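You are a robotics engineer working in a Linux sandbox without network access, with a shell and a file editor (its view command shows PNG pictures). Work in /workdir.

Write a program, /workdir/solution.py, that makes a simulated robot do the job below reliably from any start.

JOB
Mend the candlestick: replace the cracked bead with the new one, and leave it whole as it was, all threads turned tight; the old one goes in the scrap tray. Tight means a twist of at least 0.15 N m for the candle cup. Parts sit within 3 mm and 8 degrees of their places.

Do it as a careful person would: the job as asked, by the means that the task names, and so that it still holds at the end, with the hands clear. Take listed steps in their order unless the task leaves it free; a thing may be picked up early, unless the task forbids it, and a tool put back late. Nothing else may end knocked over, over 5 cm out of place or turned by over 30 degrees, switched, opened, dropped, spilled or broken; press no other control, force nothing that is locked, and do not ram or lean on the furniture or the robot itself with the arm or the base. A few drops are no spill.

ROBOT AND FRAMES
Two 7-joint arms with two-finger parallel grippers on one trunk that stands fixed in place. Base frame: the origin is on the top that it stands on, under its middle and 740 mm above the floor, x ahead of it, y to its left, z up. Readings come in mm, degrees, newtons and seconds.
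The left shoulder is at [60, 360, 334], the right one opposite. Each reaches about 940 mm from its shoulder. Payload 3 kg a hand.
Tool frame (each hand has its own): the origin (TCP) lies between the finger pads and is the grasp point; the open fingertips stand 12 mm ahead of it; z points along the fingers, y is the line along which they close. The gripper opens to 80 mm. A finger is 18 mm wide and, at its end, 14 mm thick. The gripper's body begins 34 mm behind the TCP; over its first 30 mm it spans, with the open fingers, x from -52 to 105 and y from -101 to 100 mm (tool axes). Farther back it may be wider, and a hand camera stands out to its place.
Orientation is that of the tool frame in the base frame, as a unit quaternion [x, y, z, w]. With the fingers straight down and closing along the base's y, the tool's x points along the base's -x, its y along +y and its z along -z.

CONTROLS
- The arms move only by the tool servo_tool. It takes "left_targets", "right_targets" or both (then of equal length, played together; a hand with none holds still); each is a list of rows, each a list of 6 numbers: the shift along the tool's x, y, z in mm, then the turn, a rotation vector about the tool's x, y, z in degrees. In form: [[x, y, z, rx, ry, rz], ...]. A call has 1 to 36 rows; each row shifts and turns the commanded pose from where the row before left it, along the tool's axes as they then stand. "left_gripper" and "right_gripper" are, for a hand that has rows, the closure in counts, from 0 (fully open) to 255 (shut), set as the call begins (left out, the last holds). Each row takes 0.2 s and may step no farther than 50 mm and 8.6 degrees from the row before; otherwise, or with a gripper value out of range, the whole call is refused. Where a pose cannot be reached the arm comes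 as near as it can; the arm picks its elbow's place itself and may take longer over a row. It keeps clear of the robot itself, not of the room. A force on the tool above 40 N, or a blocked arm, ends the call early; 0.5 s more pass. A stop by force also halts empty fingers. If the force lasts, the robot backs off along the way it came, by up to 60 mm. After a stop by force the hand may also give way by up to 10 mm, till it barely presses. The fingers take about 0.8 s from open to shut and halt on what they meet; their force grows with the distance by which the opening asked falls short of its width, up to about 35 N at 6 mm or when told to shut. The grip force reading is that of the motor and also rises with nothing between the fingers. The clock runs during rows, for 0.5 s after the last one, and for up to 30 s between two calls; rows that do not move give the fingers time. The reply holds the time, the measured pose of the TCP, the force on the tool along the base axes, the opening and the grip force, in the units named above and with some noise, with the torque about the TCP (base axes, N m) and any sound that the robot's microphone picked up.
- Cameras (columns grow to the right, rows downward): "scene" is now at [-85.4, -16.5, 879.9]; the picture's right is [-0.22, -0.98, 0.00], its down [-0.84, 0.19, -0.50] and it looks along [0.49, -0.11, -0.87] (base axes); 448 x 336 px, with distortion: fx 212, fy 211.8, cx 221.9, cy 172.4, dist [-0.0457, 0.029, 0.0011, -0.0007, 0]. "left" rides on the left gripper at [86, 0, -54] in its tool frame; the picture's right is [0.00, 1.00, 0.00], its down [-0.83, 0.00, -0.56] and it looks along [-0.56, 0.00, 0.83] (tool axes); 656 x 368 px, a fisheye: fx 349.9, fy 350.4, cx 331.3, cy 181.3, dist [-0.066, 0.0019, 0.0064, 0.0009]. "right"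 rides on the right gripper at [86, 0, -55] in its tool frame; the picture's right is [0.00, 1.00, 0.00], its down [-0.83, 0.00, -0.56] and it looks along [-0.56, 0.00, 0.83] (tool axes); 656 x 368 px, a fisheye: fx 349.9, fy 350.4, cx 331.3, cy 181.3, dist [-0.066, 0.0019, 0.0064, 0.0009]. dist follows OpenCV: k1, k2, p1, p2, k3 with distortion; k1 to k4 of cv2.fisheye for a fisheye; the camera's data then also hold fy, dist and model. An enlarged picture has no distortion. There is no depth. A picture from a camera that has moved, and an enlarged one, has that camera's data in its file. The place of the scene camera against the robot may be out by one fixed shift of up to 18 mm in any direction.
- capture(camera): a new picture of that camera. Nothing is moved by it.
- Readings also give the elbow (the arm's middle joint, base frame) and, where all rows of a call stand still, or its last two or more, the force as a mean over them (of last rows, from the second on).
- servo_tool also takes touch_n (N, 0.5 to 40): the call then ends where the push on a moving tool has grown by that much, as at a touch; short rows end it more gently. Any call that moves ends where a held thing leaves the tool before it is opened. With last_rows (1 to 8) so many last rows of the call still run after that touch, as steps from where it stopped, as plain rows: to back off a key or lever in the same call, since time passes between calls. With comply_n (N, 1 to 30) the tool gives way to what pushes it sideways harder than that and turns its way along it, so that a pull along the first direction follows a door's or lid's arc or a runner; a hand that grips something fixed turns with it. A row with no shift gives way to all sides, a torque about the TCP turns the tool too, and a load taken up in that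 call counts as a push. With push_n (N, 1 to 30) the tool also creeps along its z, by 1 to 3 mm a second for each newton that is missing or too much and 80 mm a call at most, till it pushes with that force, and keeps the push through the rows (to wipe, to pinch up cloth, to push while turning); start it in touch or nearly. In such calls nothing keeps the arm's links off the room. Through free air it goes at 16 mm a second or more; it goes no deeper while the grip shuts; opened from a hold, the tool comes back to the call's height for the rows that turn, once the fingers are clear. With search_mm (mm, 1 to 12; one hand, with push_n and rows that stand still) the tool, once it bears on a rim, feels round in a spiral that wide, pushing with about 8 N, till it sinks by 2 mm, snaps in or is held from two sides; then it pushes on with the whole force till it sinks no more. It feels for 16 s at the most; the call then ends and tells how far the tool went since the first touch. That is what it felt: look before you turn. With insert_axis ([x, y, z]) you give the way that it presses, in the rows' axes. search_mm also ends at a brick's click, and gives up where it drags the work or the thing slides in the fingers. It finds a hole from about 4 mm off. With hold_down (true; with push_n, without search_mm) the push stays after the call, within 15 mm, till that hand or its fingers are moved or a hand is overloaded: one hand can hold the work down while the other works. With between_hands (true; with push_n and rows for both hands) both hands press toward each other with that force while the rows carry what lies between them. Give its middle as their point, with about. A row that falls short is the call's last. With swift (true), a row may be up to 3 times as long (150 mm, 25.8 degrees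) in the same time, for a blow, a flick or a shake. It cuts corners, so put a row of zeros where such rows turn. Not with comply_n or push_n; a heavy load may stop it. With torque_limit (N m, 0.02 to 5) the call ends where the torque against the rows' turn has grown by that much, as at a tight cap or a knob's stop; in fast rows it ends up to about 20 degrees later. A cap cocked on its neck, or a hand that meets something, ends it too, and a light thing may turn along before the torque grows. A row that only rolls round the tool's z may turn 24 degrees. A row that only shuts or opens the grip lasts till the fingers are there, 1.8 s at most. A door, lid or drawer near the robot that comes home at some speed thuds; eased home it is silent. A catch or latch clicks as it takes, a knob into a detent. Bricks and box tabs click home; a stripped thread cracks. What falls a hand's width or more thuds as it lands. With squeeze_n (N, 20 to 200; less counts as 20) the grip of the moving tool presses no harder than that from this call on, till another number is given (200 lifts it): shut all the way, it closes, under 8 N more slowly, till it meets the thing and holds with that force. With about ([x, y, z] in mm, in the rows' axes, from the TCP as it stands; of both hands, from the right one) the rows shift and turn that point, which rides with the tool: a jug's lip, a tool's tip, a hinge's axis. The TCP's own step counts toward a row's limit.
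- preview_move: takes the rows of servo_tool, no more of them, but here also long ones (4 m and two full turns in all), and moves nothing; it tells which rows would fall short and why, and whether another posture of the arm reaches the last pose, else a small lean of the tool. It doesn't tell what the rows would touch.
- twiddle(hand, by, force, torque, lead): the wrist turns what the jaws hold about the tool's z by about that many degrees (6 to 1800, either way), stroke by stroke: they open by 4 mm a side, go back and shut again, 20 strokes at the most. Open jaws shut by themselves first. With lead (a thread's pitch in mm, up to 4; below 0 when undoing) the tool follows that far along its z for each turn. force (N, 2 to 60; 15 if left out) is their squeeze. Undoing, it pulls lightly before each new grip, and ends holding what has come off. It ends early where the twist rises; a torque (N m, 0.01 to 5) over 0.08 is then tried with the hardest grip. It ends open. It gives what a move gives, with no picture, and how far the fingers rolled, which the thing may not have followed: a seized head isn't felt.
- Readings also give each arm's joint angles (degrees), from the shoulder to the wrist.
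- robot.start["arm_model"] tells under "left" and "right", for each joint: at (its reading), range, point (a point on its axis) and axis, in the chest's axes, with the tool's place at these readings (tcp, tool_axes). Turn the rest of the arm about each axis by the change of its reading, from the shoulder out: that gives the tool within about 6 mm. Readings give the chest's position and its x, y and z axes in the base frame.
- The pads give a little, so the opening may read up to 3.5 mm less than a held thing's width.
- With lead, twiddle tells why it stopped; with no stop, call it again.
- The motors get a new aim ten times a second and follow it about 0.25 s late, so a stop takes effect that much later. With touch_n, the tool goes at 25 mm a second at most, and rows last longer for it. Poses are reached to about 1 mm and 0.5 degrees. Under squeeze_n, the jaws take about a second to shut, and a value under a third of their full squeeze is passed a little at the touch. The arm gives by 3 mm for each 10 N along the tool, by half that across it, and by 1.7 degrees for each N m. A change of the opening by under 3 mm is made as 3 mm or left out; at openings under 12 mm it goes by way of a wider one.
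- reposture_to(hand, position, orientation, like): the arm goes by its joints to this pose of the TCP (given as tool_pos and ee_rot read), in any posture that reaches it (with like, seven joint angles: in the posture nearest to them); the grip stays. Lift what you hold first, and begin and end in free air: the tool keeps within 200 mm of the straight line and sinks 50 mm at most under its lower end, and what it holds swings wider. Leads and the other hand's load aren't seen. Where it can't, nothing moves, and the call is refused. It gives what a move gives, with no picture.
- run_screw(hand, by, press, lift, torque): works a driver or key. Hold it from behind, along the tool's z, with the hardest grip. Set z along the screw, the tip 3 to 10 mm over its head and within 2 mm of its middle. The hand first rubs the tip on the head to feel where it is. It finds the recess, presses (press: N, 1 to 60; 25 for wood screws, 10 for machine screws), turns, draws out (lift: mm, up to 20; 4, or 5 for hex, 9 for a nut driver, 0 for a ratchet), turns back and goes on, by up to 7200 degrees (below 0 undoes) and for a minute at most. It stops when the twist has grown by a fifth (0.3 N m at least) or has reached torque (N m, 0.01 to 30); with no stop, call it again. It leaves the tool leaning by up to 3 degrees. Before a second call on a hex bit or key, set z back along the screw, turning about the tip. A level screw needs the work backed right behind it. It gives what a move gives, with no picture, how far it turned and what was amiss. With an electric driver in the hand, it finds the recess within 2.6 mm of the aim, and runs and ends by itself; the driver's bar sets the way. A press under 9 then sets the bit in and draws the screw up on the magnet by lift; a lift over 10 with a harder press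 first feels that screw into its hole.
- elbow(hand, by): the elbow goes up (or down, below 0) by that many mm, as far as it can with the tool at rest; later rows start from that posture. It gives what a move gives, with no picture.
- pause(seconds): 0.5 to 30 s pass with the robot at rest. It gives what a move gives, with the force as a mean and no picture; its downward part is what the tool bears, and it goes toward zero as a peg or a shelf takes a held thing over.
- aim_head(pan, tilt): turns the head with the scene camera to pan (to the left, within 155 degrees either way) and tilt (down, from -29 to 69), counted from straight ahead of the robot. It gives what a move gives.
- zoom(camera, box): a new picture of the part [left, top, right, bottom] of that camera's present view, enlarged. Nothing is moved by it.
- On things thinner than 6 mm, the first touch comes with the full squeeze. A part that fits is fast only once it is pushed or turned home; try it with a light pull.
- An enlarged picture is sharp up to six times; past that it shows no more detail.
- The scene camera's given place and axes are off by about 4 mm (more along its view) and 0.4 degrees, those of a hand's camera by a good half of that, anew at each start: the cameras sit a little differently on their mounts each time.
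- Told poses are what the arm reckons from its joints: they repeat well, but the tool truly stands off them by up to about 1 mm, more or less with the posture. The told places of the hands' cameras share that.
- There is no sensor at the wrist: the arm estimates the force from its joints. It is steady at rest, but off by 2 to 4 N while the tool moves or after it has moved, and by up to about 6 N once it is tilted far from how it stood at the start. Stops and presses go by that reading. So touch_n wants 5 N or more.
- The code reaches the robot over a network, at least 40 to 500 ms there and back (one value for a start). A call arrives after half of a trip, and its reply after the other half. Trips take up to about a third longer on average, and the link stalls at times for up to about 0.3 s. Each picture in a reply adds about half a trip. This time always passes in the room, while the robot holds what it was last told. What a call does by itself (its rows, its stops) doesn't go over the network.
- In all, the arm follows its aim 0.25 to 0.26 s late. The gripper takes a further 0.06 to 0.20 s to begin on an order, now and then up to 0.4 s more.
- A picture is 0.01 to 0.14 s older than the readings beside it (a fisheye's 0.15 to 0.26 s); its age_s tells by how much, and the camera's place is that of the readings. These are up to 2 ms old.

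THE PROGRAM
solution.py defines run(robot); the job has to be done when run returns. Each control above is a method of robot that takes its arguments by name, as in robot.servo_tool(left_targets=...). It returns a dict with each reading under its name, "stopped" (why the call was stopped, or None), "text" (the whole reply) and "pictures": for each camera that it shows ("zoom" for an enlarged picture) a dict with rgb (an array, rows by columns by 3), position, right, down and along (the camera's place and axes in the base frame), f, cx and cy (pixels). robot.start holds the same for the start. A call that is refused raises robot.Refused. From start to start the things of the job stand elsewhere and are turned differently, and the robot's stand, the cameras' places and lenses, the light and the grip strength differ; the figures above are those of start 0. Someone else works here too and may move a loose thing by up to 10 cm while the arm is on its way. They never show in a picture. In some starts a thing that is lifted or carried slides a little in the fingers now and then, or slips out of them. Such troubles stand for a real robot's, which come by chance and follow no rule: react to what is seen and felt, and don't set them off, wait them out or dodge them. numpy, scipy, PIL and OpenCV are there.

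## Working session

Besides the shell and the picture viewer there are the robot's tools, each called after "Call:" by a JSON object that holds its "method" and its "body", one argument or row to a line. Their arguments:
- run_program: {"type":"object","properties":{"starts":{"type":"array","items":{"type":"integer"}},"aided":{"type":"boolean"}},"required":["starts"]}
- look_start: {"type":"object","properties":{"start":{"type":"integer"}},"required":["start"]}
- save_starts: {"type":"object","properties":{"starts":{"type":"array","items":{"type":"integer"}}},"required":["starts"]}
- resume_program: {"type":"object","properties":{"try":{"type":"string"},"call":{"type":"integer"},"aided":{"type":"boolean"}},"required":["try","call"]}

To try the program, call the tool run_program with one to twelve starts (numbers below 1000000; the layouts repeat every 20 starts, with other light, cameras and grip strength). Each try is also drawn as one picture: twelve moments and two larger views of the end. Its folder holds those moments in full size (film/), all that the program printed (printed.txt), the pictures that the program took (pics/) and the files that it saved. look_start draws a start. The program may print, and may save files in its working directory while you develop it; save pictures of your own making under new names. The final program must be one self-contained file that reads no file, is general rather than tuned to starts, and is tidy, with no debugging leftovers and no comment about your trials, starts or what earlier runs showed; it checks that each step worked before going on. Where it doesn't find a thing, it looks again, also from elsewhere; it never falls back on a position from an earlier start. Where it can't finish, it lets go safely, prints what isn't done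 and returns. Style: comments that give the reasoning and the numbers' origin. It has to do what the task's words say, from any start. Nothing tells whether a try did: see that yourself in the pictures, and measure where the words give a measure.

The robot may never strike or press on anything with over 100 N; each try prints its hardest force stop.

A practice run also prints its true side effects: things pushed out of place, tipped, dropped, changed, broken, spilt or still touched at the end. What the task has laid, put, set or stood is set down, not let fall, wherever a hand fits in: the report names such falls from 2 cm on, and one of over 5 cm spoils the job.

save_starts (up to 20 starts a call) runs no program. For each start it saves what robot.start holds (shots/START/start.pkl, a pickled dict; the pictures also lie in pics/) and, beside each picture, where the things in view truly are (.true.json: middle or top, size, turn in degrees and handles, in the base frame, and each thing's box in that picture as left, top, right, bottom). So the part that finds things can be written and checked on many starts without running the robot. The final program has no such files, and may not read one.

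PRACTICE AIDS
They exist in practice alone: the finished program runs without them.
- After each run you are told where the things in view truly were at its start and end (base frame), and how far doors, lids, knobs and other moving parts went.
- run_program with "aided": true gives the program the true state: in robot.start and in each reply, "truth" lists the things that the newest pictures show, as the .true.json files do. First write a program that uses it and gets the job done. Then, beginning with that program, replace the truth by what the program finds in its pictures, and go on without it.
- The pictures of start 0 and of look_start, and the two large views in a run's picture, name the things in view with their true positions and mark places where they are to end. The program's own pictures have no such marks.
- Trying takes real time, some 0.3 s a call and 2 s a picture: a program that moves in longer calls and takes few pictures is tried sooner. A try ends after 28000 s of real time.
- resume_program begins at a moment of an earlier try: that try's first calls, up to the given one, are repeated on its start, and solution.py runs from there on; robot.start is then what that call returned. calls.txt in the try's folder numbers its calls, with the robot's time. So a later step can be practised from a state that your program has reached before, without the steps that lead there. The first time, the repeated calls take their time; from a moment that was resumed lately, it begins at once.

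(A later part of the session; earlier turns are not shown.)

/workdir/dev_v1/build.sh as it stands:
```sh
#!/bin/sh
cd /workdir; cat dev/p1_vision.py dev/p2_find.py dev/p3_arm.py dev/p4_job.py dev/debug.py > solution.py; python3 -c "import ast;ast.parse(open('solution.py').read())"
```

```bash
cd /workdir && cut -d'|' -f1 runs/013_start12/log.txt | head -50 | cut -c1-150; cut -d'|' -f1 runs/013_start17/log.txt | head -50 | cut -c1-150
```

```text
2 0 survey 556.00 [216.34 -195.89 0.00] [[308.00 120.00 0.00] 96] [[292.00 -368.00 0.00] 114] [287.21 -365.49 20.00] 
4 3.8 veto : row 6, 8, 9, 10 (row 6: the arm would meet the other arm; short by 14.0 mm and 1.0 degrees; no clear p 
5 3.8 veto : row 9, 10 (row 9: the arm would meet the other arm; short by 11.0 mm and 0.0 degrees; no clear posture 
6 3.8 veto : row 6, 8, 9, 10 (row 6: the arm would meet the other arm; short by 14.0 mm and 2.0 degrees; no clear p 
7 3.8 plan [216.34 -195.89 195.00] 30.86 60.00 -0.00 
10 9.1 veto : row 1, 2, 3, 4, 5, 6, 7, 8, 9, 10, 11 (row 1: the arm would meet the other arm; short by 0.0 mm and 8. 
11 9.1 veto : row 1, 2, 3, 4, 5, 6, 7, 8, 9, 10, 11 (row 1: the arm would meet the other arm; short by 0.0 mm and 7. 
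12 9.1 veto : row 1, 2, 3, 4, 5, 6, 7, 8, 9, 10 (row 1: the arm would meet the other arm; short by 0.0 mm and 8.0 de 
13 9.1 veto : row 1, 2, 3, 4, 5, 6, 7, 8, 9, 10 (row 1: the arm would meet the other arm; short by 0.0 mm and 6.0 de 
14 9.1 veto : row 1, 2, 3, 4, 5, 6, 7, 8, 9 (row 1: the arm would meet the other arm; short by 0.0 mm and 7.0 degree 
15 9.1 veto : row 1, 2, 3, 4, 5, 6, 7, 8 (row 1: the arm would meet the other arm; short by 0.0 mm and 8.0 degrees;  
16 9.1 veto : row 1, 2, 3, 4, 5, 6, 7, 8 (row 1: the arm would meet the other arm; short by 0.0 mm and 5.0 degrees;  
17 9.1 veto : row 1, 2, 3, 4, 5, 6, 7 (row 1: the arm would meet the other arm; short by 0.0 mm and 7.0 degrees; ano 
18 9.1 veto : row 1, 2, 3, 4, 5, 6 (row 1: the arm would meet the other arm; short by 0.0 mm and 8.0 degrees; anothe 
19 9.1 veto : row 1, 2, 3, 4, 5, 6 (row 1: the arm would meet the other arm; short by 0.0 mm and 5.0 degrees; anothe 
20 9.1 veto : row 1, 2, 3, 4, 5 (row 1: the arm would meet the other arm; short by 1.0 mm and 6.0 degrees; another p 
21 9.1 veto : row 2, 3, 4, 5 (row 2: the arm would meet the other arm; short by 2.0 mm and 20.0 degrees; another pos 
22 9.1 veto : row 1, 2, 3, 4 (row 1: the arm would meet the other arm; short by 0.0 mm and 3.0 degrees; another post 
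23 9.1 veto : row 1, 2 (row 1: the arm would meet the other arm; short by 1.0 mm and 5.0 degrees; another posture of 
24 9.1 veto : row 2 (row 2: the arm would meet the other arm; short by 2.0 mm and 10.0 degrees; another posture of t 
26 9.1 SETBACK the hand has no room to turn the cup 
29 21.1 veto : row 1, 2, 3, 4, 5, 6 (row 1: the arm would meet the other arm; short by 1.0 mm and 5.0 degrees; anothe 
30 21.1 veto : row 1, 2, 3, 4, 5, 6, 7 (row 1: the arm would meet the other arm; short by 0.0 mm and 3.0 degrees; ano 
31 21.1 veto : row 2, 3, 4, 5, 6, 7, 8 (row 2: the arm would meet the other arm; short by 2.0 mm and 20.0 degrees; an 
32 21.1 veto : row 1, 2, 3, 4, 5, 6, 7, 8 (row 1: the arm would meet the other arm; short by 1.0 mm and 6.0 degrees;  
33 21.1 veto : row 1, 2, 3, 4, 5, 6, 7, 8, 9 (row 1: the arm would meet the other arm; short by 0.0 mm and 5.0 degree 
34 21.1 veto : row 1, 2, 3, 4, 5, 6, 7, 8, 9 (row 1: the arm would meet the other arm; short by 0.0 mm and 8.0 degree 
35 21.1 veto : row 1, 2, 3, 4, 5, 6, 7, 8, 9, 10 (row 1: the arm would meet the other arm; short by 0.0 mm and 7.0 de 
36 21.1 veto : row 1, 2, 3, 4, 5, 6, 7, 8, 9, 10, 11 (row 1: the arm would meet the other arm; short by 0.0 mm and 5. 
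37 21.1 veto : row 1, 2, 3, 4, 5, 6, 7, 8, 9, 10, 11 (row 1: the arm would meet the other arm; short by 0.0 mm and 8. 
38 21.1 veto : row 1, 2, 3, 4, 5, 6, 7, 8, 9, 10, 11, 12 (row 1: the arm would meet the other arm; short by 0.0 mm an 
39 21.1 veto : row 1, 2, 3, 4, 5, 6, 7, 8, 9, 10, 11, 12, 13 (row 1: the arm would meet the other arm; short by 0.0 m 
40 21.1 plan [223.40 -193.47 195.00] 24.00 60.00 -0.00 
43 27.5 veto : row 2, 3, 4, 5, 6 (row 2: the arm would meet the other arm; short by 0.0 mm and 22.0 degrees; another  
44 27.5 veto : row 2, 3, 4, 5, 6, 7 (row 2: the arm would meet the other arm; short by 0.0 mm and 17.0 degrees; anoth 
45 27.5 veto : row 2, 3, 4, 5, 6, 7, 8 (row 2: the arm would meet the other arm; short by 0.0 mm and 15.0 degrees; an 
46 27.5 veto : row 2, 3, 4, 5, 6, 7, 8 (row 2: the arm would meet the other arm; short by 0.0 mm and 23.0 degrees; an 
47 27.5 veto : row 2, 3, 4, 5, 6, 7, 8, 9 (row 2: the arm would meet the other arm; short by 0.0 mm and 19.0 degrees; 
48 27.5 veto : row 2, 3, 4, 5, 6, 7, 8, 9, 10 (row 2: the arm would meet the other arm; short by 0.0 mm and 17.0 degr 
49 27.5 veto : row 2, 3, 4, 5, 6, 7, 8, 9, 10 (row 2: the arm would meet the other arm; short by 0.0 mm and 23.0 degr 
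50 27.5 veto : row 2, 3, 4, 5, 6, 7, 8, 9, 10, 11 (row 2: the arm would meet the other arm; short by 0.0 mm and 20.0  
51 27.5 veto : row 2, 3, 4, 5, 6, 7, 8, 9, 10, 11 (row 2: the arm would meet the other arm; short by 0.0 mm and 24.0  
52 27.5 veto : row 2, 3, 4, 5, 6, 7, 8, 9, 10, 11, 12 (row 2: the arm would meet the other arm; short by 0.0 mm and 2 
53 27.5 veto : row 2, 3, 4, 5, 6, 7, 8, 9, 10, 11, 12, 13 (row 2: the arm would meet the other arm; short by 0.0 mm a 
54 27.5 plan [223.31 -193.32 195.00] 24.00 60.00 -0.00 
57 34.5 veto : row 2, 3, 4, 5, 6, 7, 8, 9, 10, 11, 12 (row 2: the arm would meet the other arm; short by 0.0 mm and 2 
58 34.5 veto : row 2, 3, 4, 5, 6, 7, 8, 9, 10, 11 (row 2: the arm would meet the other arm; short by 0.0 mm and 22.0  
59 34.5 veto : row 2, 3, 4, 5, 6, 7, 8, 9, 10 (row 2: the arm would meet the other arm; short by 0.0 mm and 24.0 degr 
60 34.5 veto : row 2, 3, 4, 5, 6, 7, 8, 9, 10 (row 2: the arm would meet the other arm; short by 0.0 mm and 20.0 degr 
61 34.5 veto : row 2, 3, 4, 5, 6, 7, 8, 9 (row 2: the arm would meet the other arm; short by 0.0 mm and 22.0 degrees; 
2 0 survey 544.00 [205.11 -211.58 0.00] [[320.00 196.00 0.00] 120] [[384.00 -300.00 0.00] 114] [380.41 -296.15 20.00] 
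4 3.5 veto : row 5, 6, 7, 8, 9 (row 5: the arm would meet the other arm; short by 17.0 mm and 1.0 degrees; no clear 
5 3.5 veto : row 5, 6, 7, 8, 9 (row 5: the arm would meet the other arm; short by 36.0 mm and 4.0 degrees; no clear 
6 3.5 plan [205.11 -211.58 195.00] 31.19 60.00 -0.00 
9 7.8 plan [218.44 -219.82 195.00] 31.99 60.00 -0.00 
12 10.3 veto : row 1, 2, 3, 4, 5, 6, 7, 8, 9, 10, 11 (row 1: the arm would meet the other arm; short by 0.0 mm and 7. 
13 10.3 veto : row 1, 2, 3, 4, 5, 6, 7, 8, 9, 10, 11 (row 1: the arm would meet the other arm; short by 0.0 mm and 6. 
14 10.3 veto : row 1, 2, 3, 4, 5, 6, 7, 8, 9, 10 (row 1: the arm would meet the other arm; short by 0.0 mm and 7.0 de 
15 10.3 veto : row 1, 2, 3, 4, 5, 6, 7, 8, 9, 10 (row 1: the arm would meet the other arm; short by 0.0 mm and 5.0 de 
16 10.3 veto : row 1, 2, 3, 4, 5, 6, 7, 8, 9 (row 1: the arm would meet the other arm; short by 0.0 mm and 6.0 degree 
17 10.3 veto : row 1, 2, 3, 4, 5, 6, 7, 8 (row 1: the arm would meet the other arm; short by 0.0 mm and 7.0 degrees;  
18 10.3 veto : row 1, 2, 3, 4, 5, 6, 7, 8 (row 1: the arm would meet the other arm; short by 0.0 mm and 4.0 degrees;  
19 10.3 veto : row 1, 2, 3, 4, 5, 6, 7 (row 1: the arm would meet the other arm; short by 0.0 mm and 6.0 degrees; ano 
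20 10.3 veto : row 1, 2, 3, 4, 5, 6 (row 1: the arm would meet the other arm; short by 0.0 mm and 7.0 degrees; anothe 
21 10.3 veto : row 1, 2, 3, 4, 5, 6 (row 1: the arm would meet the other arm; short by 0.0 mm and 4.0 degrees; anothe 
22 10.3 veto : row 1, 2, 3, 4, 5 (row 1: the arm would meet the other arm; short by 0.0 mm and 6.0 degrees; another p 
23 10.3 veto : row 2, 3, 4, 5 (row 2: the arm would meet the other arm; short by 0.0 mm and 20.0 degrees; another pos 
24 10.3 veto : row 1, 2, 3, 4 (row 1: the arm would meet the other arm; short by 0.0 mm and 3.0 degrees; another post 
25 10.3 veto : row 1, 2, 3 (row 1: the arm would meet the other arm; short by 0.0 mm and 6.0 degrees; another posture 
26 10.3 veto : row 2 (row 2: the arm would meet the other arm; short by 1.0 mm and 12.0 degrees; another posture of t 
28 10.3 SETBACK the hand has no room to turn the cup 
31 20.8 veto : row 1, 2, 3, 4, 5, 6 (row 1: the arm would meet the other arm; short by 0.0 mm and 5.0 degrees; no cle 
32 20.8 veto : row 1, 2, 3, 4, 5, 6, 7 (row 1: the arm would meet the other arm; short by 0.0 mm and 3.0 degrees; no  
33 20.8 veto : row 2, 3, 4, 5, 6, 7, 8 (row 2: the arm would meet the other arm; short by 0.0 mm and 20.0 degrees; an 
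34 20.8 veto : row 1, 2, 3, 4, 5, 6, 7, 8 (row 1: the arm would meet the other arm; short by 0.0 mm and 6.0 degrees;  
35 20.8 veto : row 1, 2, 3, 4, 5, 6, 7, 8, 9 (row 1: the arm would meet the other arm; short by 0.0 mm and 4.0 degree 
36 20.8 veto : row 1, 2, 3, 4, 5, 6, 7, 8, 9 (row 1: the arm would meet the other arm; short by 0.0 mm and 7.0 degree 
37 20.8 veto : row 1, 2, 3, 4, 5, 6, 7, 8, 9, 10 (row 1: the arm would meet the other arm; short by 0.0 mm and 6.0 de 
38 20.8 veto : row 1, 2, 3, 4, 5, 6, 7, 8, 9, 10, 11 (row 1: the arm would meet the other arm; short by 0.0 mm and 4. 
39 20.8 veto : row 1, 2, 3, 4, 5, 6, 7, 8, 9, 10, 11 (row 1: the arm would meet the other arm; short by 0.0 mm and 7. 
40 20.8 veto : row 1, 2, 3, 4, 5, 6, 7, 8, 9, 10, 11, 12 (row 1: the arm would meet the other arm; short by 0.0 mm an 
41 20.8 veto : row 1, 2, 3, 4, 5, 6, 7, 8, 9, 10, 11, 12, 13 (row 1: the arm would meet the other arm; short by 0.0 m 
42 20.8 plan [219.84 -220.63 195.00] 24.00 60.00 -0.00 
45 26.6 veto : row 1, 2, 3, 4, 5, 6 (row 1: the arm would meet the other arm; short by 0.0 mm and 4.0 degrees; no cle 
46 26.6 veto : row 2, 3, 4, 5, 6, 7 (row 2: the arm would meet the other arm; short by 0.0 mm and 21.0 degrees; no cl 
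47 26.6 veto : row 2, 3, 4, 5, 6, 7, 8 (row 2: the arm would meet the other arm; short by 0.0 mm and 19.0 degrees; an 
48 26.6 veto : row 1, 2, 3, 4, 5, 6, 7, 8 (row 1: the arm would meet the other arm; short by 0.0 mm and 5.0 degrees;  
49 26.6 veto : row 1, 2, 3, 4, 5, 6, 7, 8, 9 (row 1: the arm would meet the other arm; short by 0.0 mm and 3.0 degree 
50 26.6 veto : row 1, 2, 3, 4, 5, 6, 7, 8, 9 (row 1: the arm would meet the other arm; short by 0.0 mm and 6.0 degree 
51 26.6 veto : row 1, 2, 3, 4, 5, 6, 7, 8, 9, 10 (row 1: the arm would meet the other arm; short by 0.0 mm and 5.0 de 
52 26.6 veto : row 1, 2, 3, 4, 5, 6, 7, 8, 9, 10, 11 (row 1: the arm would meet the other arm; short by 0.0 mm and 4. 
53 26.6 veto : row 1, 2, 3, 4, 5, 6, 7, 8, 9, 10, 11 (row 1: the arm would meet the other arm; short by 0.0 mm and 5. 
54 26.6 veto : row 1, 2, 3, 4, 5, 6, 7, 8, 9, 10, 11, 12 (row 1: the arm would meet the other arm; short by 0.0 mm an 
55 26.6 veto : row 1, 2, 3, 4, 5, 6, 7, 8, 9, 10, 11, 12, 13 (row 1: the arm would meet the other arm; short by 0.0 m 
56 26.6 plan [220.00 -220.59 195.00] 24.00 60.00 -0.00 
59 32.7 veto : row 1, 2, 3, 4, 5, 6, 7, 8, 9, 10, 11 (row 1: the arm would meet the other arm; short by 0.0 mm and 5. 
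60 32.7 veto : row 1, 2, 3, 4, 5, 6, 7, 8, 9, 10, 11 (row 1: the arm would meet the other arm; short by 0.0 mm and 4. 
61 32.7 veto : row 1, 2, 3, 4, 5, 6, 7, 8, 9, 10 (row 1: the arm would meet the other arm; short by 0.0 mm and 5.0 de 
62 32.7 veto : row 1, 2, 3, 4, 5, 6, 7, 8, 9, 10 (row 1: the arm would meet the other arm; short by 0.0 mm and 3.0 de 
63 32.7 veto : row 1, 2, 3, 4, 5, 6, 7, 8, 9 (row 1: the arm would meet the other arm; short by 0.0 mm and 4.0 degree 
```

```bash
cd /workdir && wc -l dev/p*.py dev/debug.py && cat dev/build.sh && ls runs | tail -20
```

```text
  253 dev/p1_vision.py
  143 dev/p2_find.py
  143 dev/p3_arm.py
  255 dev/p4_job.py
  445 dev/p5_steps.py
   39 dev/debug.py
 1278 total
#!/bin/sh
# build.sh [extra files]: the program with the debug harness
cd /workdir; cat dev/p1_vision.py dev/p2_find.py dev/p3_arm.py dev/p4_job.py dev/p5_steps.py "$@" dev/debug.py > solution.py; python3 -c "import ast;ast.parse(open('solution.py').read())"
002_start0
003_start0
004_start0
005_start0
006_start0
007_start0
008_start0
009_start0
010_start0
011_start0
011_start1
011_start2
011_start3
012_start1
013_start1
013_start12
013_start17
013_start3
```

```bash
cd /workdir && cat dev/p1_vision.py dev/p2_find.py
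```

```text
"""Mends the candlestick with the left arm.

The cup is unscrewed, cup and yellow bead are set aside, the cracked bead is set into the
scrap tray, and the new bead, the yellow bead and the cup go back on the rod. Each step is
chosen from where the parts were last seen, so a part that slips or is moved is simply
looked for and fetched again. Units are mm, degrees, N and N m, in the robot's base frame.
"""
from collections import namedtuple
from contextlib import suppress

import cv2
import numpy as np
from scipy.optimize import least_squares
from scipy.spatial.transform import Rotation

UP = np.array([0.0, 0.0, 1.0])


def unit(v):
    v = np.asarray(v, float)
    return v / np.linalg.norm(v, axis=-1, keepdims=True)


def turn(rotvec_degrees):
    return Rotation.from_rotvec(rotvec_degrees, degrees=True).as_matrix()


def angle(a, b):
    return np.degrees(np.arccos(np.clip(unit(a) @ unit(b), -1, 1)))


def flat(offset):
    return np.linalg.norm(np.asarray(offset)[..., :2], axis=-1)


def frame_about(axis):
    """Some right-handed frame whose z is the given axis."""
    x = unit(np.cross(axis, [0, 1, 0] if abs(axis[1]) < 0.9 else [1, 0, 0]))
    return np.column_stack([x, np.cross(axis, x), axis])


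def ball(radius, half_height):
    """Profile of a sphere that is cut flat at both ends."""
    lat = np.linspace(-1, 1, 17) * np.arcsin(half_height / radius)
    return list(zip(radius * np.cos(lat), radius * np.sin(lat)))


class Part:
    """A turned part: its colour class, its profile as (radius, height) from below, the height
    of its middle on the whole candlestick, and how far beyond the TCP that lies in the grip."""

    def __init__(self, name, colour, profile, seat=0.0, ahead=0.0):
        self.name, self.colour, self.seat, self.ahead = name, colour, seat, ahead
        self.profile = np.array(profile, float)
        self.radius, self.half = self.profile.max(axis=0)

    def lift(self, axis):
        """How high the middle is over what the part rests on."""
        return np.max(self.profile @ [flat(axis), -axis[2]])

    def rings(self, centre, axis):
        phi = np.radians(np.arange(0, 360, 10))
        circle = np.stack([np.cos(phi), np.sin(phi), 0 * phi], 1)
        local = self.profile[:, :1, None] * circle + self.profile[:, 1:, None] * UP
        return centre + local @ frame_about(axis).T

    def limb(self, eye):
        """Points and outward normals of the outline seen from eye, all in the part's frame."""
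        corner = np.vstack([[0, self.profile[0, 1]], self.profile, [0, self.profile[-1, 1]]])
        side = np.diff(corner, axis=0)
        normal = unit(side[:, ::-1] * [1, -1])
        rho, bearing = np.hypot(eye[0], eye[1]) + 1e-6, np.arctan2(eye[1], eye[0])
        # A face is turned to the eye where slope * cos(phi) > level.
        slope = normal[:, 0] * rho
        level = (normal * corner[:-1]).sum(1) - normal[:, 1] * eye[2]
        points, normals = [], []

        def spun(rz, phi):
            return np.stack(np.broadcast_arrays(rz[..., 0] * np.cos(phi + bearing),
                                                rz[..., 0] * np.sin(phi + bearing), rz[..., 1]), -1)

        for i in range(1, len(side)):
            if abs(level[i]) < abs(slope[i]):  # the two straight flanks of a cone or cylinder
                count = int(np.linalg.norm(side[i])) + 1
                along = corner[i] + side[i] * (np.arange(count)[:, None] + 0.5) / count
                for phi in np.array([-1, 1]) * np.arccos(level[i] / slope[i]):
                    points.append(spun(along, phi))
                    normals.append(np.tile(spun(normal[i], phi), (count, 1)))
            if side[i - 1, 0] * side[i, 1] > side[i - 1, 1] * side[i, 0]:  # arcs of a convex edge
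                phi = np.linspace(-np.pi, np.pi, int(5 * corner[i, 0]) + 8, endpoint=False)
                before, after = (slope[k] * np.cos(phi) - level[k] for k in (i - 1, i))
                on = before * after < 0
                mix = np.abs(after[on, None]) * normal[i - 1] + np.abs(before[on, None]) * normal[i]
                points.append(spun(corner[i], phi[on]))
                normals.append(spun(unit(mix), phi[on]))
        return np.vstack(points), np.vstack(normals)


# Profiles as the outlines measure in the hand camera. Heights count from the middle of a
# part, those of the foot from the table. The fingertips stand 12 mm beyond the TCP: so gripped,
# they end 2 mm over the cup's flange and 1 mm over the table beside the yellow bead.
FOOT = Part("foot", "gold", [(42, 0), (42, 3.8), (14, 12), (11, 24)])
CRACKED = Part("cracked bead", "red", ball(18.4, 16), 90.0, 6.0)
NEW = Part("new bead", "red", ball(18.4, 16), 90.0, 6.0)
YELLOW = Part("yellow bead", "gold", [(7.5, -12), (16.9, -0.9), (16.9, 0.9), (7.5, 12)], 118.0, 1.0)
CUP = Part("cup", "gold", [(11.6, -19), (11.6, -7), (20.9, -4), (20.9, -2), (13.2, -2), (13.2, 19)], 149.0, 12.0)
TEAL_HEIGHT = 41.0  # the lowest bead, the only thing of its colour, marks the candlestick from afar
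ROD_TOP = 139.0
TRAY = (130.0, 110.0, 22.0)  # length, width and height of either tray
TRAY_FLOOR = 4.0


def camera_axes(picture):
    return np.column_stack([picture[k] for k in ("right", "down", "along")])


class View:
    """A picture, its camera model and its colour maps."""

    def __init__(self, picture, wood=None, mount=np.zeros(6)):
        self.picture = picture
        self.remount(mount)
        self.rgb = cv2.GaussianBlur(picture["rgb"].astype(np.float32), (0, 0), 0.8)
        self.size = self.rgb.shape[:2]
        self.wood = self.table_colour() if wood is None else wood
        # Colours are taken against the table top, which removes the camera's cast; the
        # added 10 keeps the grain of dark pixels from reading as colour.
        log = np.log(self.rgb + 10) - np.log(self.wood + 10)
        self.warm, self.golden = log[..., 0] - log[..., 1], log[..., 1] - log[..., 2]
        self.masks = {"red": (self.warm > 0.4) & (self.golden < 0.25),
                      "teal": self.warm < -0.5,
                      "gold": self.golden > 0.35}

    def remount(self, mount):
        """Corrects the told camera pose by a shift (mm) and a turn (degrees) in its own axes."""
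        told = camera_axes(self.picture)
        self.eye = self.picture["position"] + told @ mount[:3]
        self.axes = told @ turn(mount[3:])

    def table_colour(self):
        x, y = np.meshgrid(np.arange(120, 420, 6), np.arange(-300, 300, 6))
        uv = self.project(np.stack([x, y, 0 * x], -1).reshape(-1, 3))
        u, v = uv[self.shows(uv)].astype(int).T
        return np.median(self.rgb[v, u], axis=0)

    def distort(self, local):
        pic = self.picture
        x, y, z = np.moveaxis(local, -1, 0)
        if pic.get("model") == "fisheye":
            r = np.hypot(x, y) + 1e-9
            t = np.minimum(np.arctan2(r, z), 1.6)
            scale = t * np.polyval([*pic["dist"][::-1], 1], t * t) / r
            x, y = x * scale, y * scale
        else:
            x, y = x / z, y / z
            if "dist" in pic:
                k1, k2, p1, p2, k3 = pic["dist"]
                r2 = x * x + y * y
                scale = np.polyval([k3, k2, k1, 1], r2)
                x, y = (x * scale + 2 * p1 * x * y + p2 * (r2 + 2 * x * x),
                        y * scale + 2 * p2 * x * y + p1 * (r2 + 2 * y * y))
        return np.stack([pic["cx"] + pic["f"] * x, pic["cy"] + pic.get("fy", pic["f"]) * y], -1)

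    def project(self, points):
        return self.distort((np.asarray(points, float) - self.eye) @ self.axes)

    def shows(self, uv, border=2):
        return ((uv >= border) & (uv < np.array(self.size[::-1]) - 1 - border)).all(-1)

    def on_level(self, uv, z):
        """Where the ray through a pixel meets the level z."""
        fit = least_squares(lambda xy: self.distort(np.array([*xy, 1.0])) - uv, [0.0, 0.0])
        ray = self.axes @ [*fit.x, 1.0]
        return self.eye + ray * (z - self.eye[2]) / min(ray[2], -1e-3)

    def sample(self, image, uv):
        uv = uv.astype(np.float32)
        return cv2.remap(image.astype(np.float32), uv[..., 0], uv[..., 1], cv2.INTER_LINEAR,
                         borderMode=cv2.BORDER_REPLICATE)

    def silhouette(self, part, centre, axis=UP):
        rings = np.round(16 * self.project(part.rings(centre, axis))).astype(np.int32)
        mask = np.zeros(self.size, np.uint8)
        for low, high in zip(rings, rings[1:]):
            cv2.fillConvexPoly(mask, cv2.convexHull(np.vstack([low, high])), 1, shift=4)
        return mask > 0

    def edges(self, part, centre, axis, reach):
        """Looks up to reach mm across the expected outline for the edge of the part's colour.

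        Returns the outline points that have such an edge (part's frame), the edge pixels,
        their normals and the share of the outline in view that they make up.
        """
        frame = frame_about(axis)
        local, outward = part.limb((self.eye - centre) @ frame)
        points = centre + local @ frame.T
        uv = self.project(points)
        normal = self.project(points + outward @ frame.T) - uv
        scale = np.median(np.linalg.norm(normal, axis=1))
        normal = unit(normal)
        outer = self.sample(self.silhouette(part, centre, axis), (uv + 2.5 * normal)[None])[0] < 0.5
        keep = outer & self.shows(uv, 4)
        local, uv, normal = local[keep], uv[keep], normal[keep]
        if len(uv) == 0:
            return local, uv, normal, 0.0
        steps = np.arange(-int(2 * reach * scale) - 7, int(2 * reach * scale) + 8) / 2
        line = uv[:, None] + steps[:, None] * normal[:, None]
        # The edge is placed on a difference of channels, which is nil on wood in light and
        # shade alike and, being linear, falls fastest on the true outline despite blur.
        plus, minus = (0, 1) if part.colour == "red" else (1, 2)
        rgb = self.sample(self.rgb, line) / self.wood
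        level = rgb[..., plus] - rgb[..., minus]
        fall = level[:, 3:-5] - level[:, 5:-3]
        member = self.sample(self.masks[part.colour], line) > 0.5
        steps = steps[4:-4]
        score = fall * (member[:, :-8] & ~member[:, 8:]) / (1 + (steps / steps[-1]) ** 2)
        best = np.clip(score.argmax(1), 2, len(steps) - 3)
        rows = np.arange(len(uv))
        found = score[rows, best] > 0.01
        near = best[:, None] + np.arange(-2, 3)
        weight = np.maximum(fall[rows[:, None], near], 1e-6) ** 3
        shift = (weight * steps[near]).sum(1) / weight.sum(1)
        return local[found], (uv + shift[:, None] * normal)[found], normal[found], found.mean()


def fit_outlines(scene, spread, reaches=(8, 4, 2, 1)):
    """Fits parameters, starting from nought, so that outlines lie on their edges.

    scene(x) lists (view, part, centre, axis); spread is how far each parameter may be off.
    Returns the parameters and, for each entry, the share of its outline that matched.
    """
    x = np.zeros(len(spread))
    for reach in reaches:
        matches = [view.edges(part, centre, axis, reach) for view, part, centre, axis in scene(x)]
        frames = [frame_about(axis) for *_, axis in scene(x)]

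        def misses(x):
            out = []
            for (view, _, centre, axis), frame, (local, uv, normal, _) in zip(scene(x), frames, matches):
                frame = turn(np.degrees(np.cross(frame[:, 2], axis))) @ frame
                out.append(((view.project(centre + local @ frame.T) - uv) * normal).sum(1))
            return out

        def cost(x):
            miss = np.concatenate(misses(x))
            # Cauchy's loss: cracks, highlights and things in front give stray edges.
            width = 0.6 * reach
            return np.append(np.sign(miss) * width * np.sqrt(np.log1p((miss / width) ** 2)), 2 * x / spread)

        x = least_squares(cost, x, x_scale=spread, max_nfev=15).x
    shares = [match[3] * np.mean(np.abs(miss) < 1.2) if len(miss) else 0.0
              for match, miss in zip(matches, misses(x))]
    return x, shares


def blobs(view, mask, z, least, most):
    """Patches of mask on the table whose size, at height z, is that of a disc of a radius
    between least and most. Returns (place, patch) for each, the largest first."""
    count, labels, stats, middles = cv2.connectedComponentsWithStats(mask.astype(np.uint8))
    found = []
    for i in sorted(range(1, count), key=lambda i: -stats[i, cv2.CC_STAT_AREA])[:12]:
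        place = view.on_level(middles[i], z)
        radius = np.sqrt(stats[i, cv2.CC_STAT_AREA] / np.pi) * np.linalg.norm(place - view.eye) / view.picture["f"]
        if least < radius < most and -50 < place[0] < 620 and -560 < place[1] < 480:
            found.append((place, labels == i))
    return found


def level_map(view, z, step, box=(60, 640, -560, 480)):
    """The picture redrawn as a map of the level z: the points, their pixels, which are in view."""
    x, y = np.meshgrid(np.arange(box[0], box[1], step), np.arange(box[2], box[3], step), indexing="ij")
    points = np.stack([x, y, 0 * x + z], -1).astype(float)
    uv = view.project(points)
    return points, uv, view.shows(uv)


def table_edge(view):
    """The x of the table's front edge, where the pale top gives way to the darker floor."""
    points, uv, _ = level_map(view, 0, 4, (340, 680, -300, 300))
    profile = np.median(view.sample(view.rgb[..., 2], uv), axis=1)
    return points[np.argmax(profile[:-4] - profile[4:]) + 2, 0, 0]


def find_tray(view, dark, near=None, hidden=None):
    """The dark (scrap) or white (spares) tray, as (middle, yaw), or None.

    Both are greyer than the wood. A rectangle of their size, with a band of table around
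    it, is slid and turned over a map of the level of half their height.
    """
    step = 4
    points, uv, seen = level_map(view, TRAY[2] / 2, step)
    light = view.rgb.sum(-1)
    light /= np.median(light[np.abs(view.warm) + np.abs(view.golden) < 0.12])
    grey = (view.warm + view.golden < -0.13) & (view.warm > -0.4)
    vote = 2 * view.sample(grey & (light < 1.05 if dark else light > 1.05), uv) - 1
    if hidden is not None:
        seen &= view.sample(hidden, uv) < 0.5
    vote *= seen
    x, y = np.meshgrid(*[np.arange(-108, 109, step)] * 2, indexing="ij")
    best = (0.0, None)
    for yaw in range(0, 180, 6):
        c, s = np.cos(np.radians(yaw)), np.sin(np.radians(yaw))
        out = np.maximum(np.abs(c * x + s * y) - TRAY[0] / 2, np.abs(c * y - s * x) - TRAY[1] / 2)
        inside, band = out < 0, (out >= 0) & (out < 20)
        kernel = (inside / inside.sum() - band / band.sum()).astype(np.float32) / 2
        score = cv2.filter2D(vote, -1, kernel, borderType=cv2.BORDER_CONSTANT)
        if near is not None:
            score *= flat(points - near) < 170
        at = np.unravel_index(score.argmax(), score.shape)
        if score[at] > best[0]:
            best = (score[at], (points[at] * [1, 1, 0], yaw))
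    return best[1] if best[0] > 0.5 else None


def tray_gap(tray, points):
    """Level distance from a tray's rim, below nought inside."""
    local = np.abs((points - tray[0]) @ turn(tray[1] * UP))
    return np.maximum(local[..., 0] - TRAY[0] / 2, local[..., 1] - TRAY[1] / 2)


def find_bore(view, part, centre):
    """The way that a bead's bore faces: where a dark disc lies in a lighter ring on the bead.

    Returns the axis, on the camera's side, and the contrast (log of the ratio of light).
    """
    u, v = np.meshgrid(*[np.arange(-80, 81, 1.5)] * 2)
    swing = np.stack([u, v, 0 * u], -1)[np.hypot(u, v) <= 80]
    frames = frame_about(unit(view.eye - centre)) @ turn(swing)
    phi = np.radians(np.arange(0, 360, 30))
    rings = np.vstack([np.stack([r * np.cos(phi), r * np.sin(phi), 0 * phi + part.half], 1)
                       for r in (1.5, 3.2, 5.2, 6.5)])
    uv = view.project(centre + np.einsum("nij,kj->nki", frames, rings))
    light = np.log(view.sample(view.rgb[..., 0], uv) + 10)
    own = view.sample(view.masks[part.colour], uv[:, 24:]).mean(1)
    contrast = (light[:, 24:].mean(1) - light[:, :24].mean(1)) * own * view.shows(uv).all(1)
    return frames[contrast.argmax(), :, 2], contrast.max()


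def loose_parts(view, hidden):
    """The parts that lie about in a view, outside the hidden pixels, as (part, place, patch)."""
    found = []
    for colour in ("red", "gold"):
        mask = cv2.morphologyEx((view.masks[colour] & ~hidden).astype(np.uint8), cv2.MORPH_CLOSE, np.ones((3, 3)))
        for place, patch in blobs(view, mask, 17, 9, 27):
            if patch[[0, -1]].any() or patch[:, [0, -1]].any():  # cut off by the picture's border
                continue
            whole = np.zeros(view.size, np.uint8)
            cv2.drawContours(whole, cv2.findContours(patch.astype(np.uint8), cv2.RETR_EXTERNAL,
                                                     cv2.CHAIN_APPROX_SIMPLE)[0], -1, 1, cv2.FILLED)
            if colour == "gold":  # brass measures 0.15 to 0.28 warmer than the table, the yellow paint under 0.1
                part = CUP if np.median(view.warm[patch]) > 0.12 else YELLOW
            else:  # the cracks show bare wood on about a tenth of the bead
                cv2.fillConvexPoly(whole, cv2.convexHull(cv2.findNonZero(whole)), 1)
                inner = cv2.erode(whole, np.ones((5, 5))) > 0
                bare = (view.warm < 0.35) & (view.golden > -0.02) & inner
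                part = CRACKED if bare.sum() > 0.025 * inner.sum() else NEW
            found.append((part, place, whole > 0))
    return found


def measure(views, part, middle, axis, spread, lean=0.0, reaches=(10, 5, 2, 1)):
    """Refines a part's middle and axis. The columns of spread say which way and how far (mm) the
    middle may be off, lean (radians) the axis. Returns both and the share matched in the last view."""
    frame = frame_about(axis)

    def pose(x):
        return middle + spread @ x[:3], unit(frame @ [*(lean * x[3:]), 1])

    x, shares = fit_outlines(lambda x: [(view, part, *pose(x)) for view in views], np.ones(5), reaches)
    return *pose(x), shares[-1]


def rest_pose(part, sights, floor):
    """How a part lies on a level floor, from (view, patch) pairs: its middle, its axis and the
    share of its outline that bears this out."""
    def middle_of(view, mask, z):
        return view.on_level(np.argwhere(mask).mean(0)[::-1], z)

    def laid(view, patch, axis):
        """The middle that lays the outline over the patch, and how well the two then overlap."""
        z = floor + part.lift(axis)
        middle = middle_of(view, patch, z)
        middle = 2 * middle - middle_of(view, view.silhouette(part, middle, axis), z)
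        shape = view.silhouette(part, middle, axis)
        return middle, (shape & patch).sum() / (shape | patch).sum()

    if part is CUP:  # it rests on its collar, on its flange and either end, or on its mouth
        axes = [UP, -UP] + [turn(way * UP) @ turn([0, tilt, 0]) @ UP for tilt in (58, 110) for way in range(0, 360, 15)]
        axis = max(axes, key=lambda axis: sum(laid(*sight, axis)[1] for sight in sights))
    else:  # a bead's outline says little of its axis, its bore does
        axis = max((find_bore(view, part, middle_of(view, patch, floor + part.half + 1)) for view, patch in sights),
                   key=lambda bore: bore[1])[0]
        if angle(axis, UP) < 18:  # a bead that leans by under 29 degrees rocks back onto its end
            axis = UP
    lean = 0.15 if part.colour == "gold" and axis[2] < 0.99 else 0.0
    return measure([view for view, _ in sights], part, laid(*sights[-1], axis)[0], axis, np.diag([10, 10, 0.3]), lean, (5, 2, 1))
```

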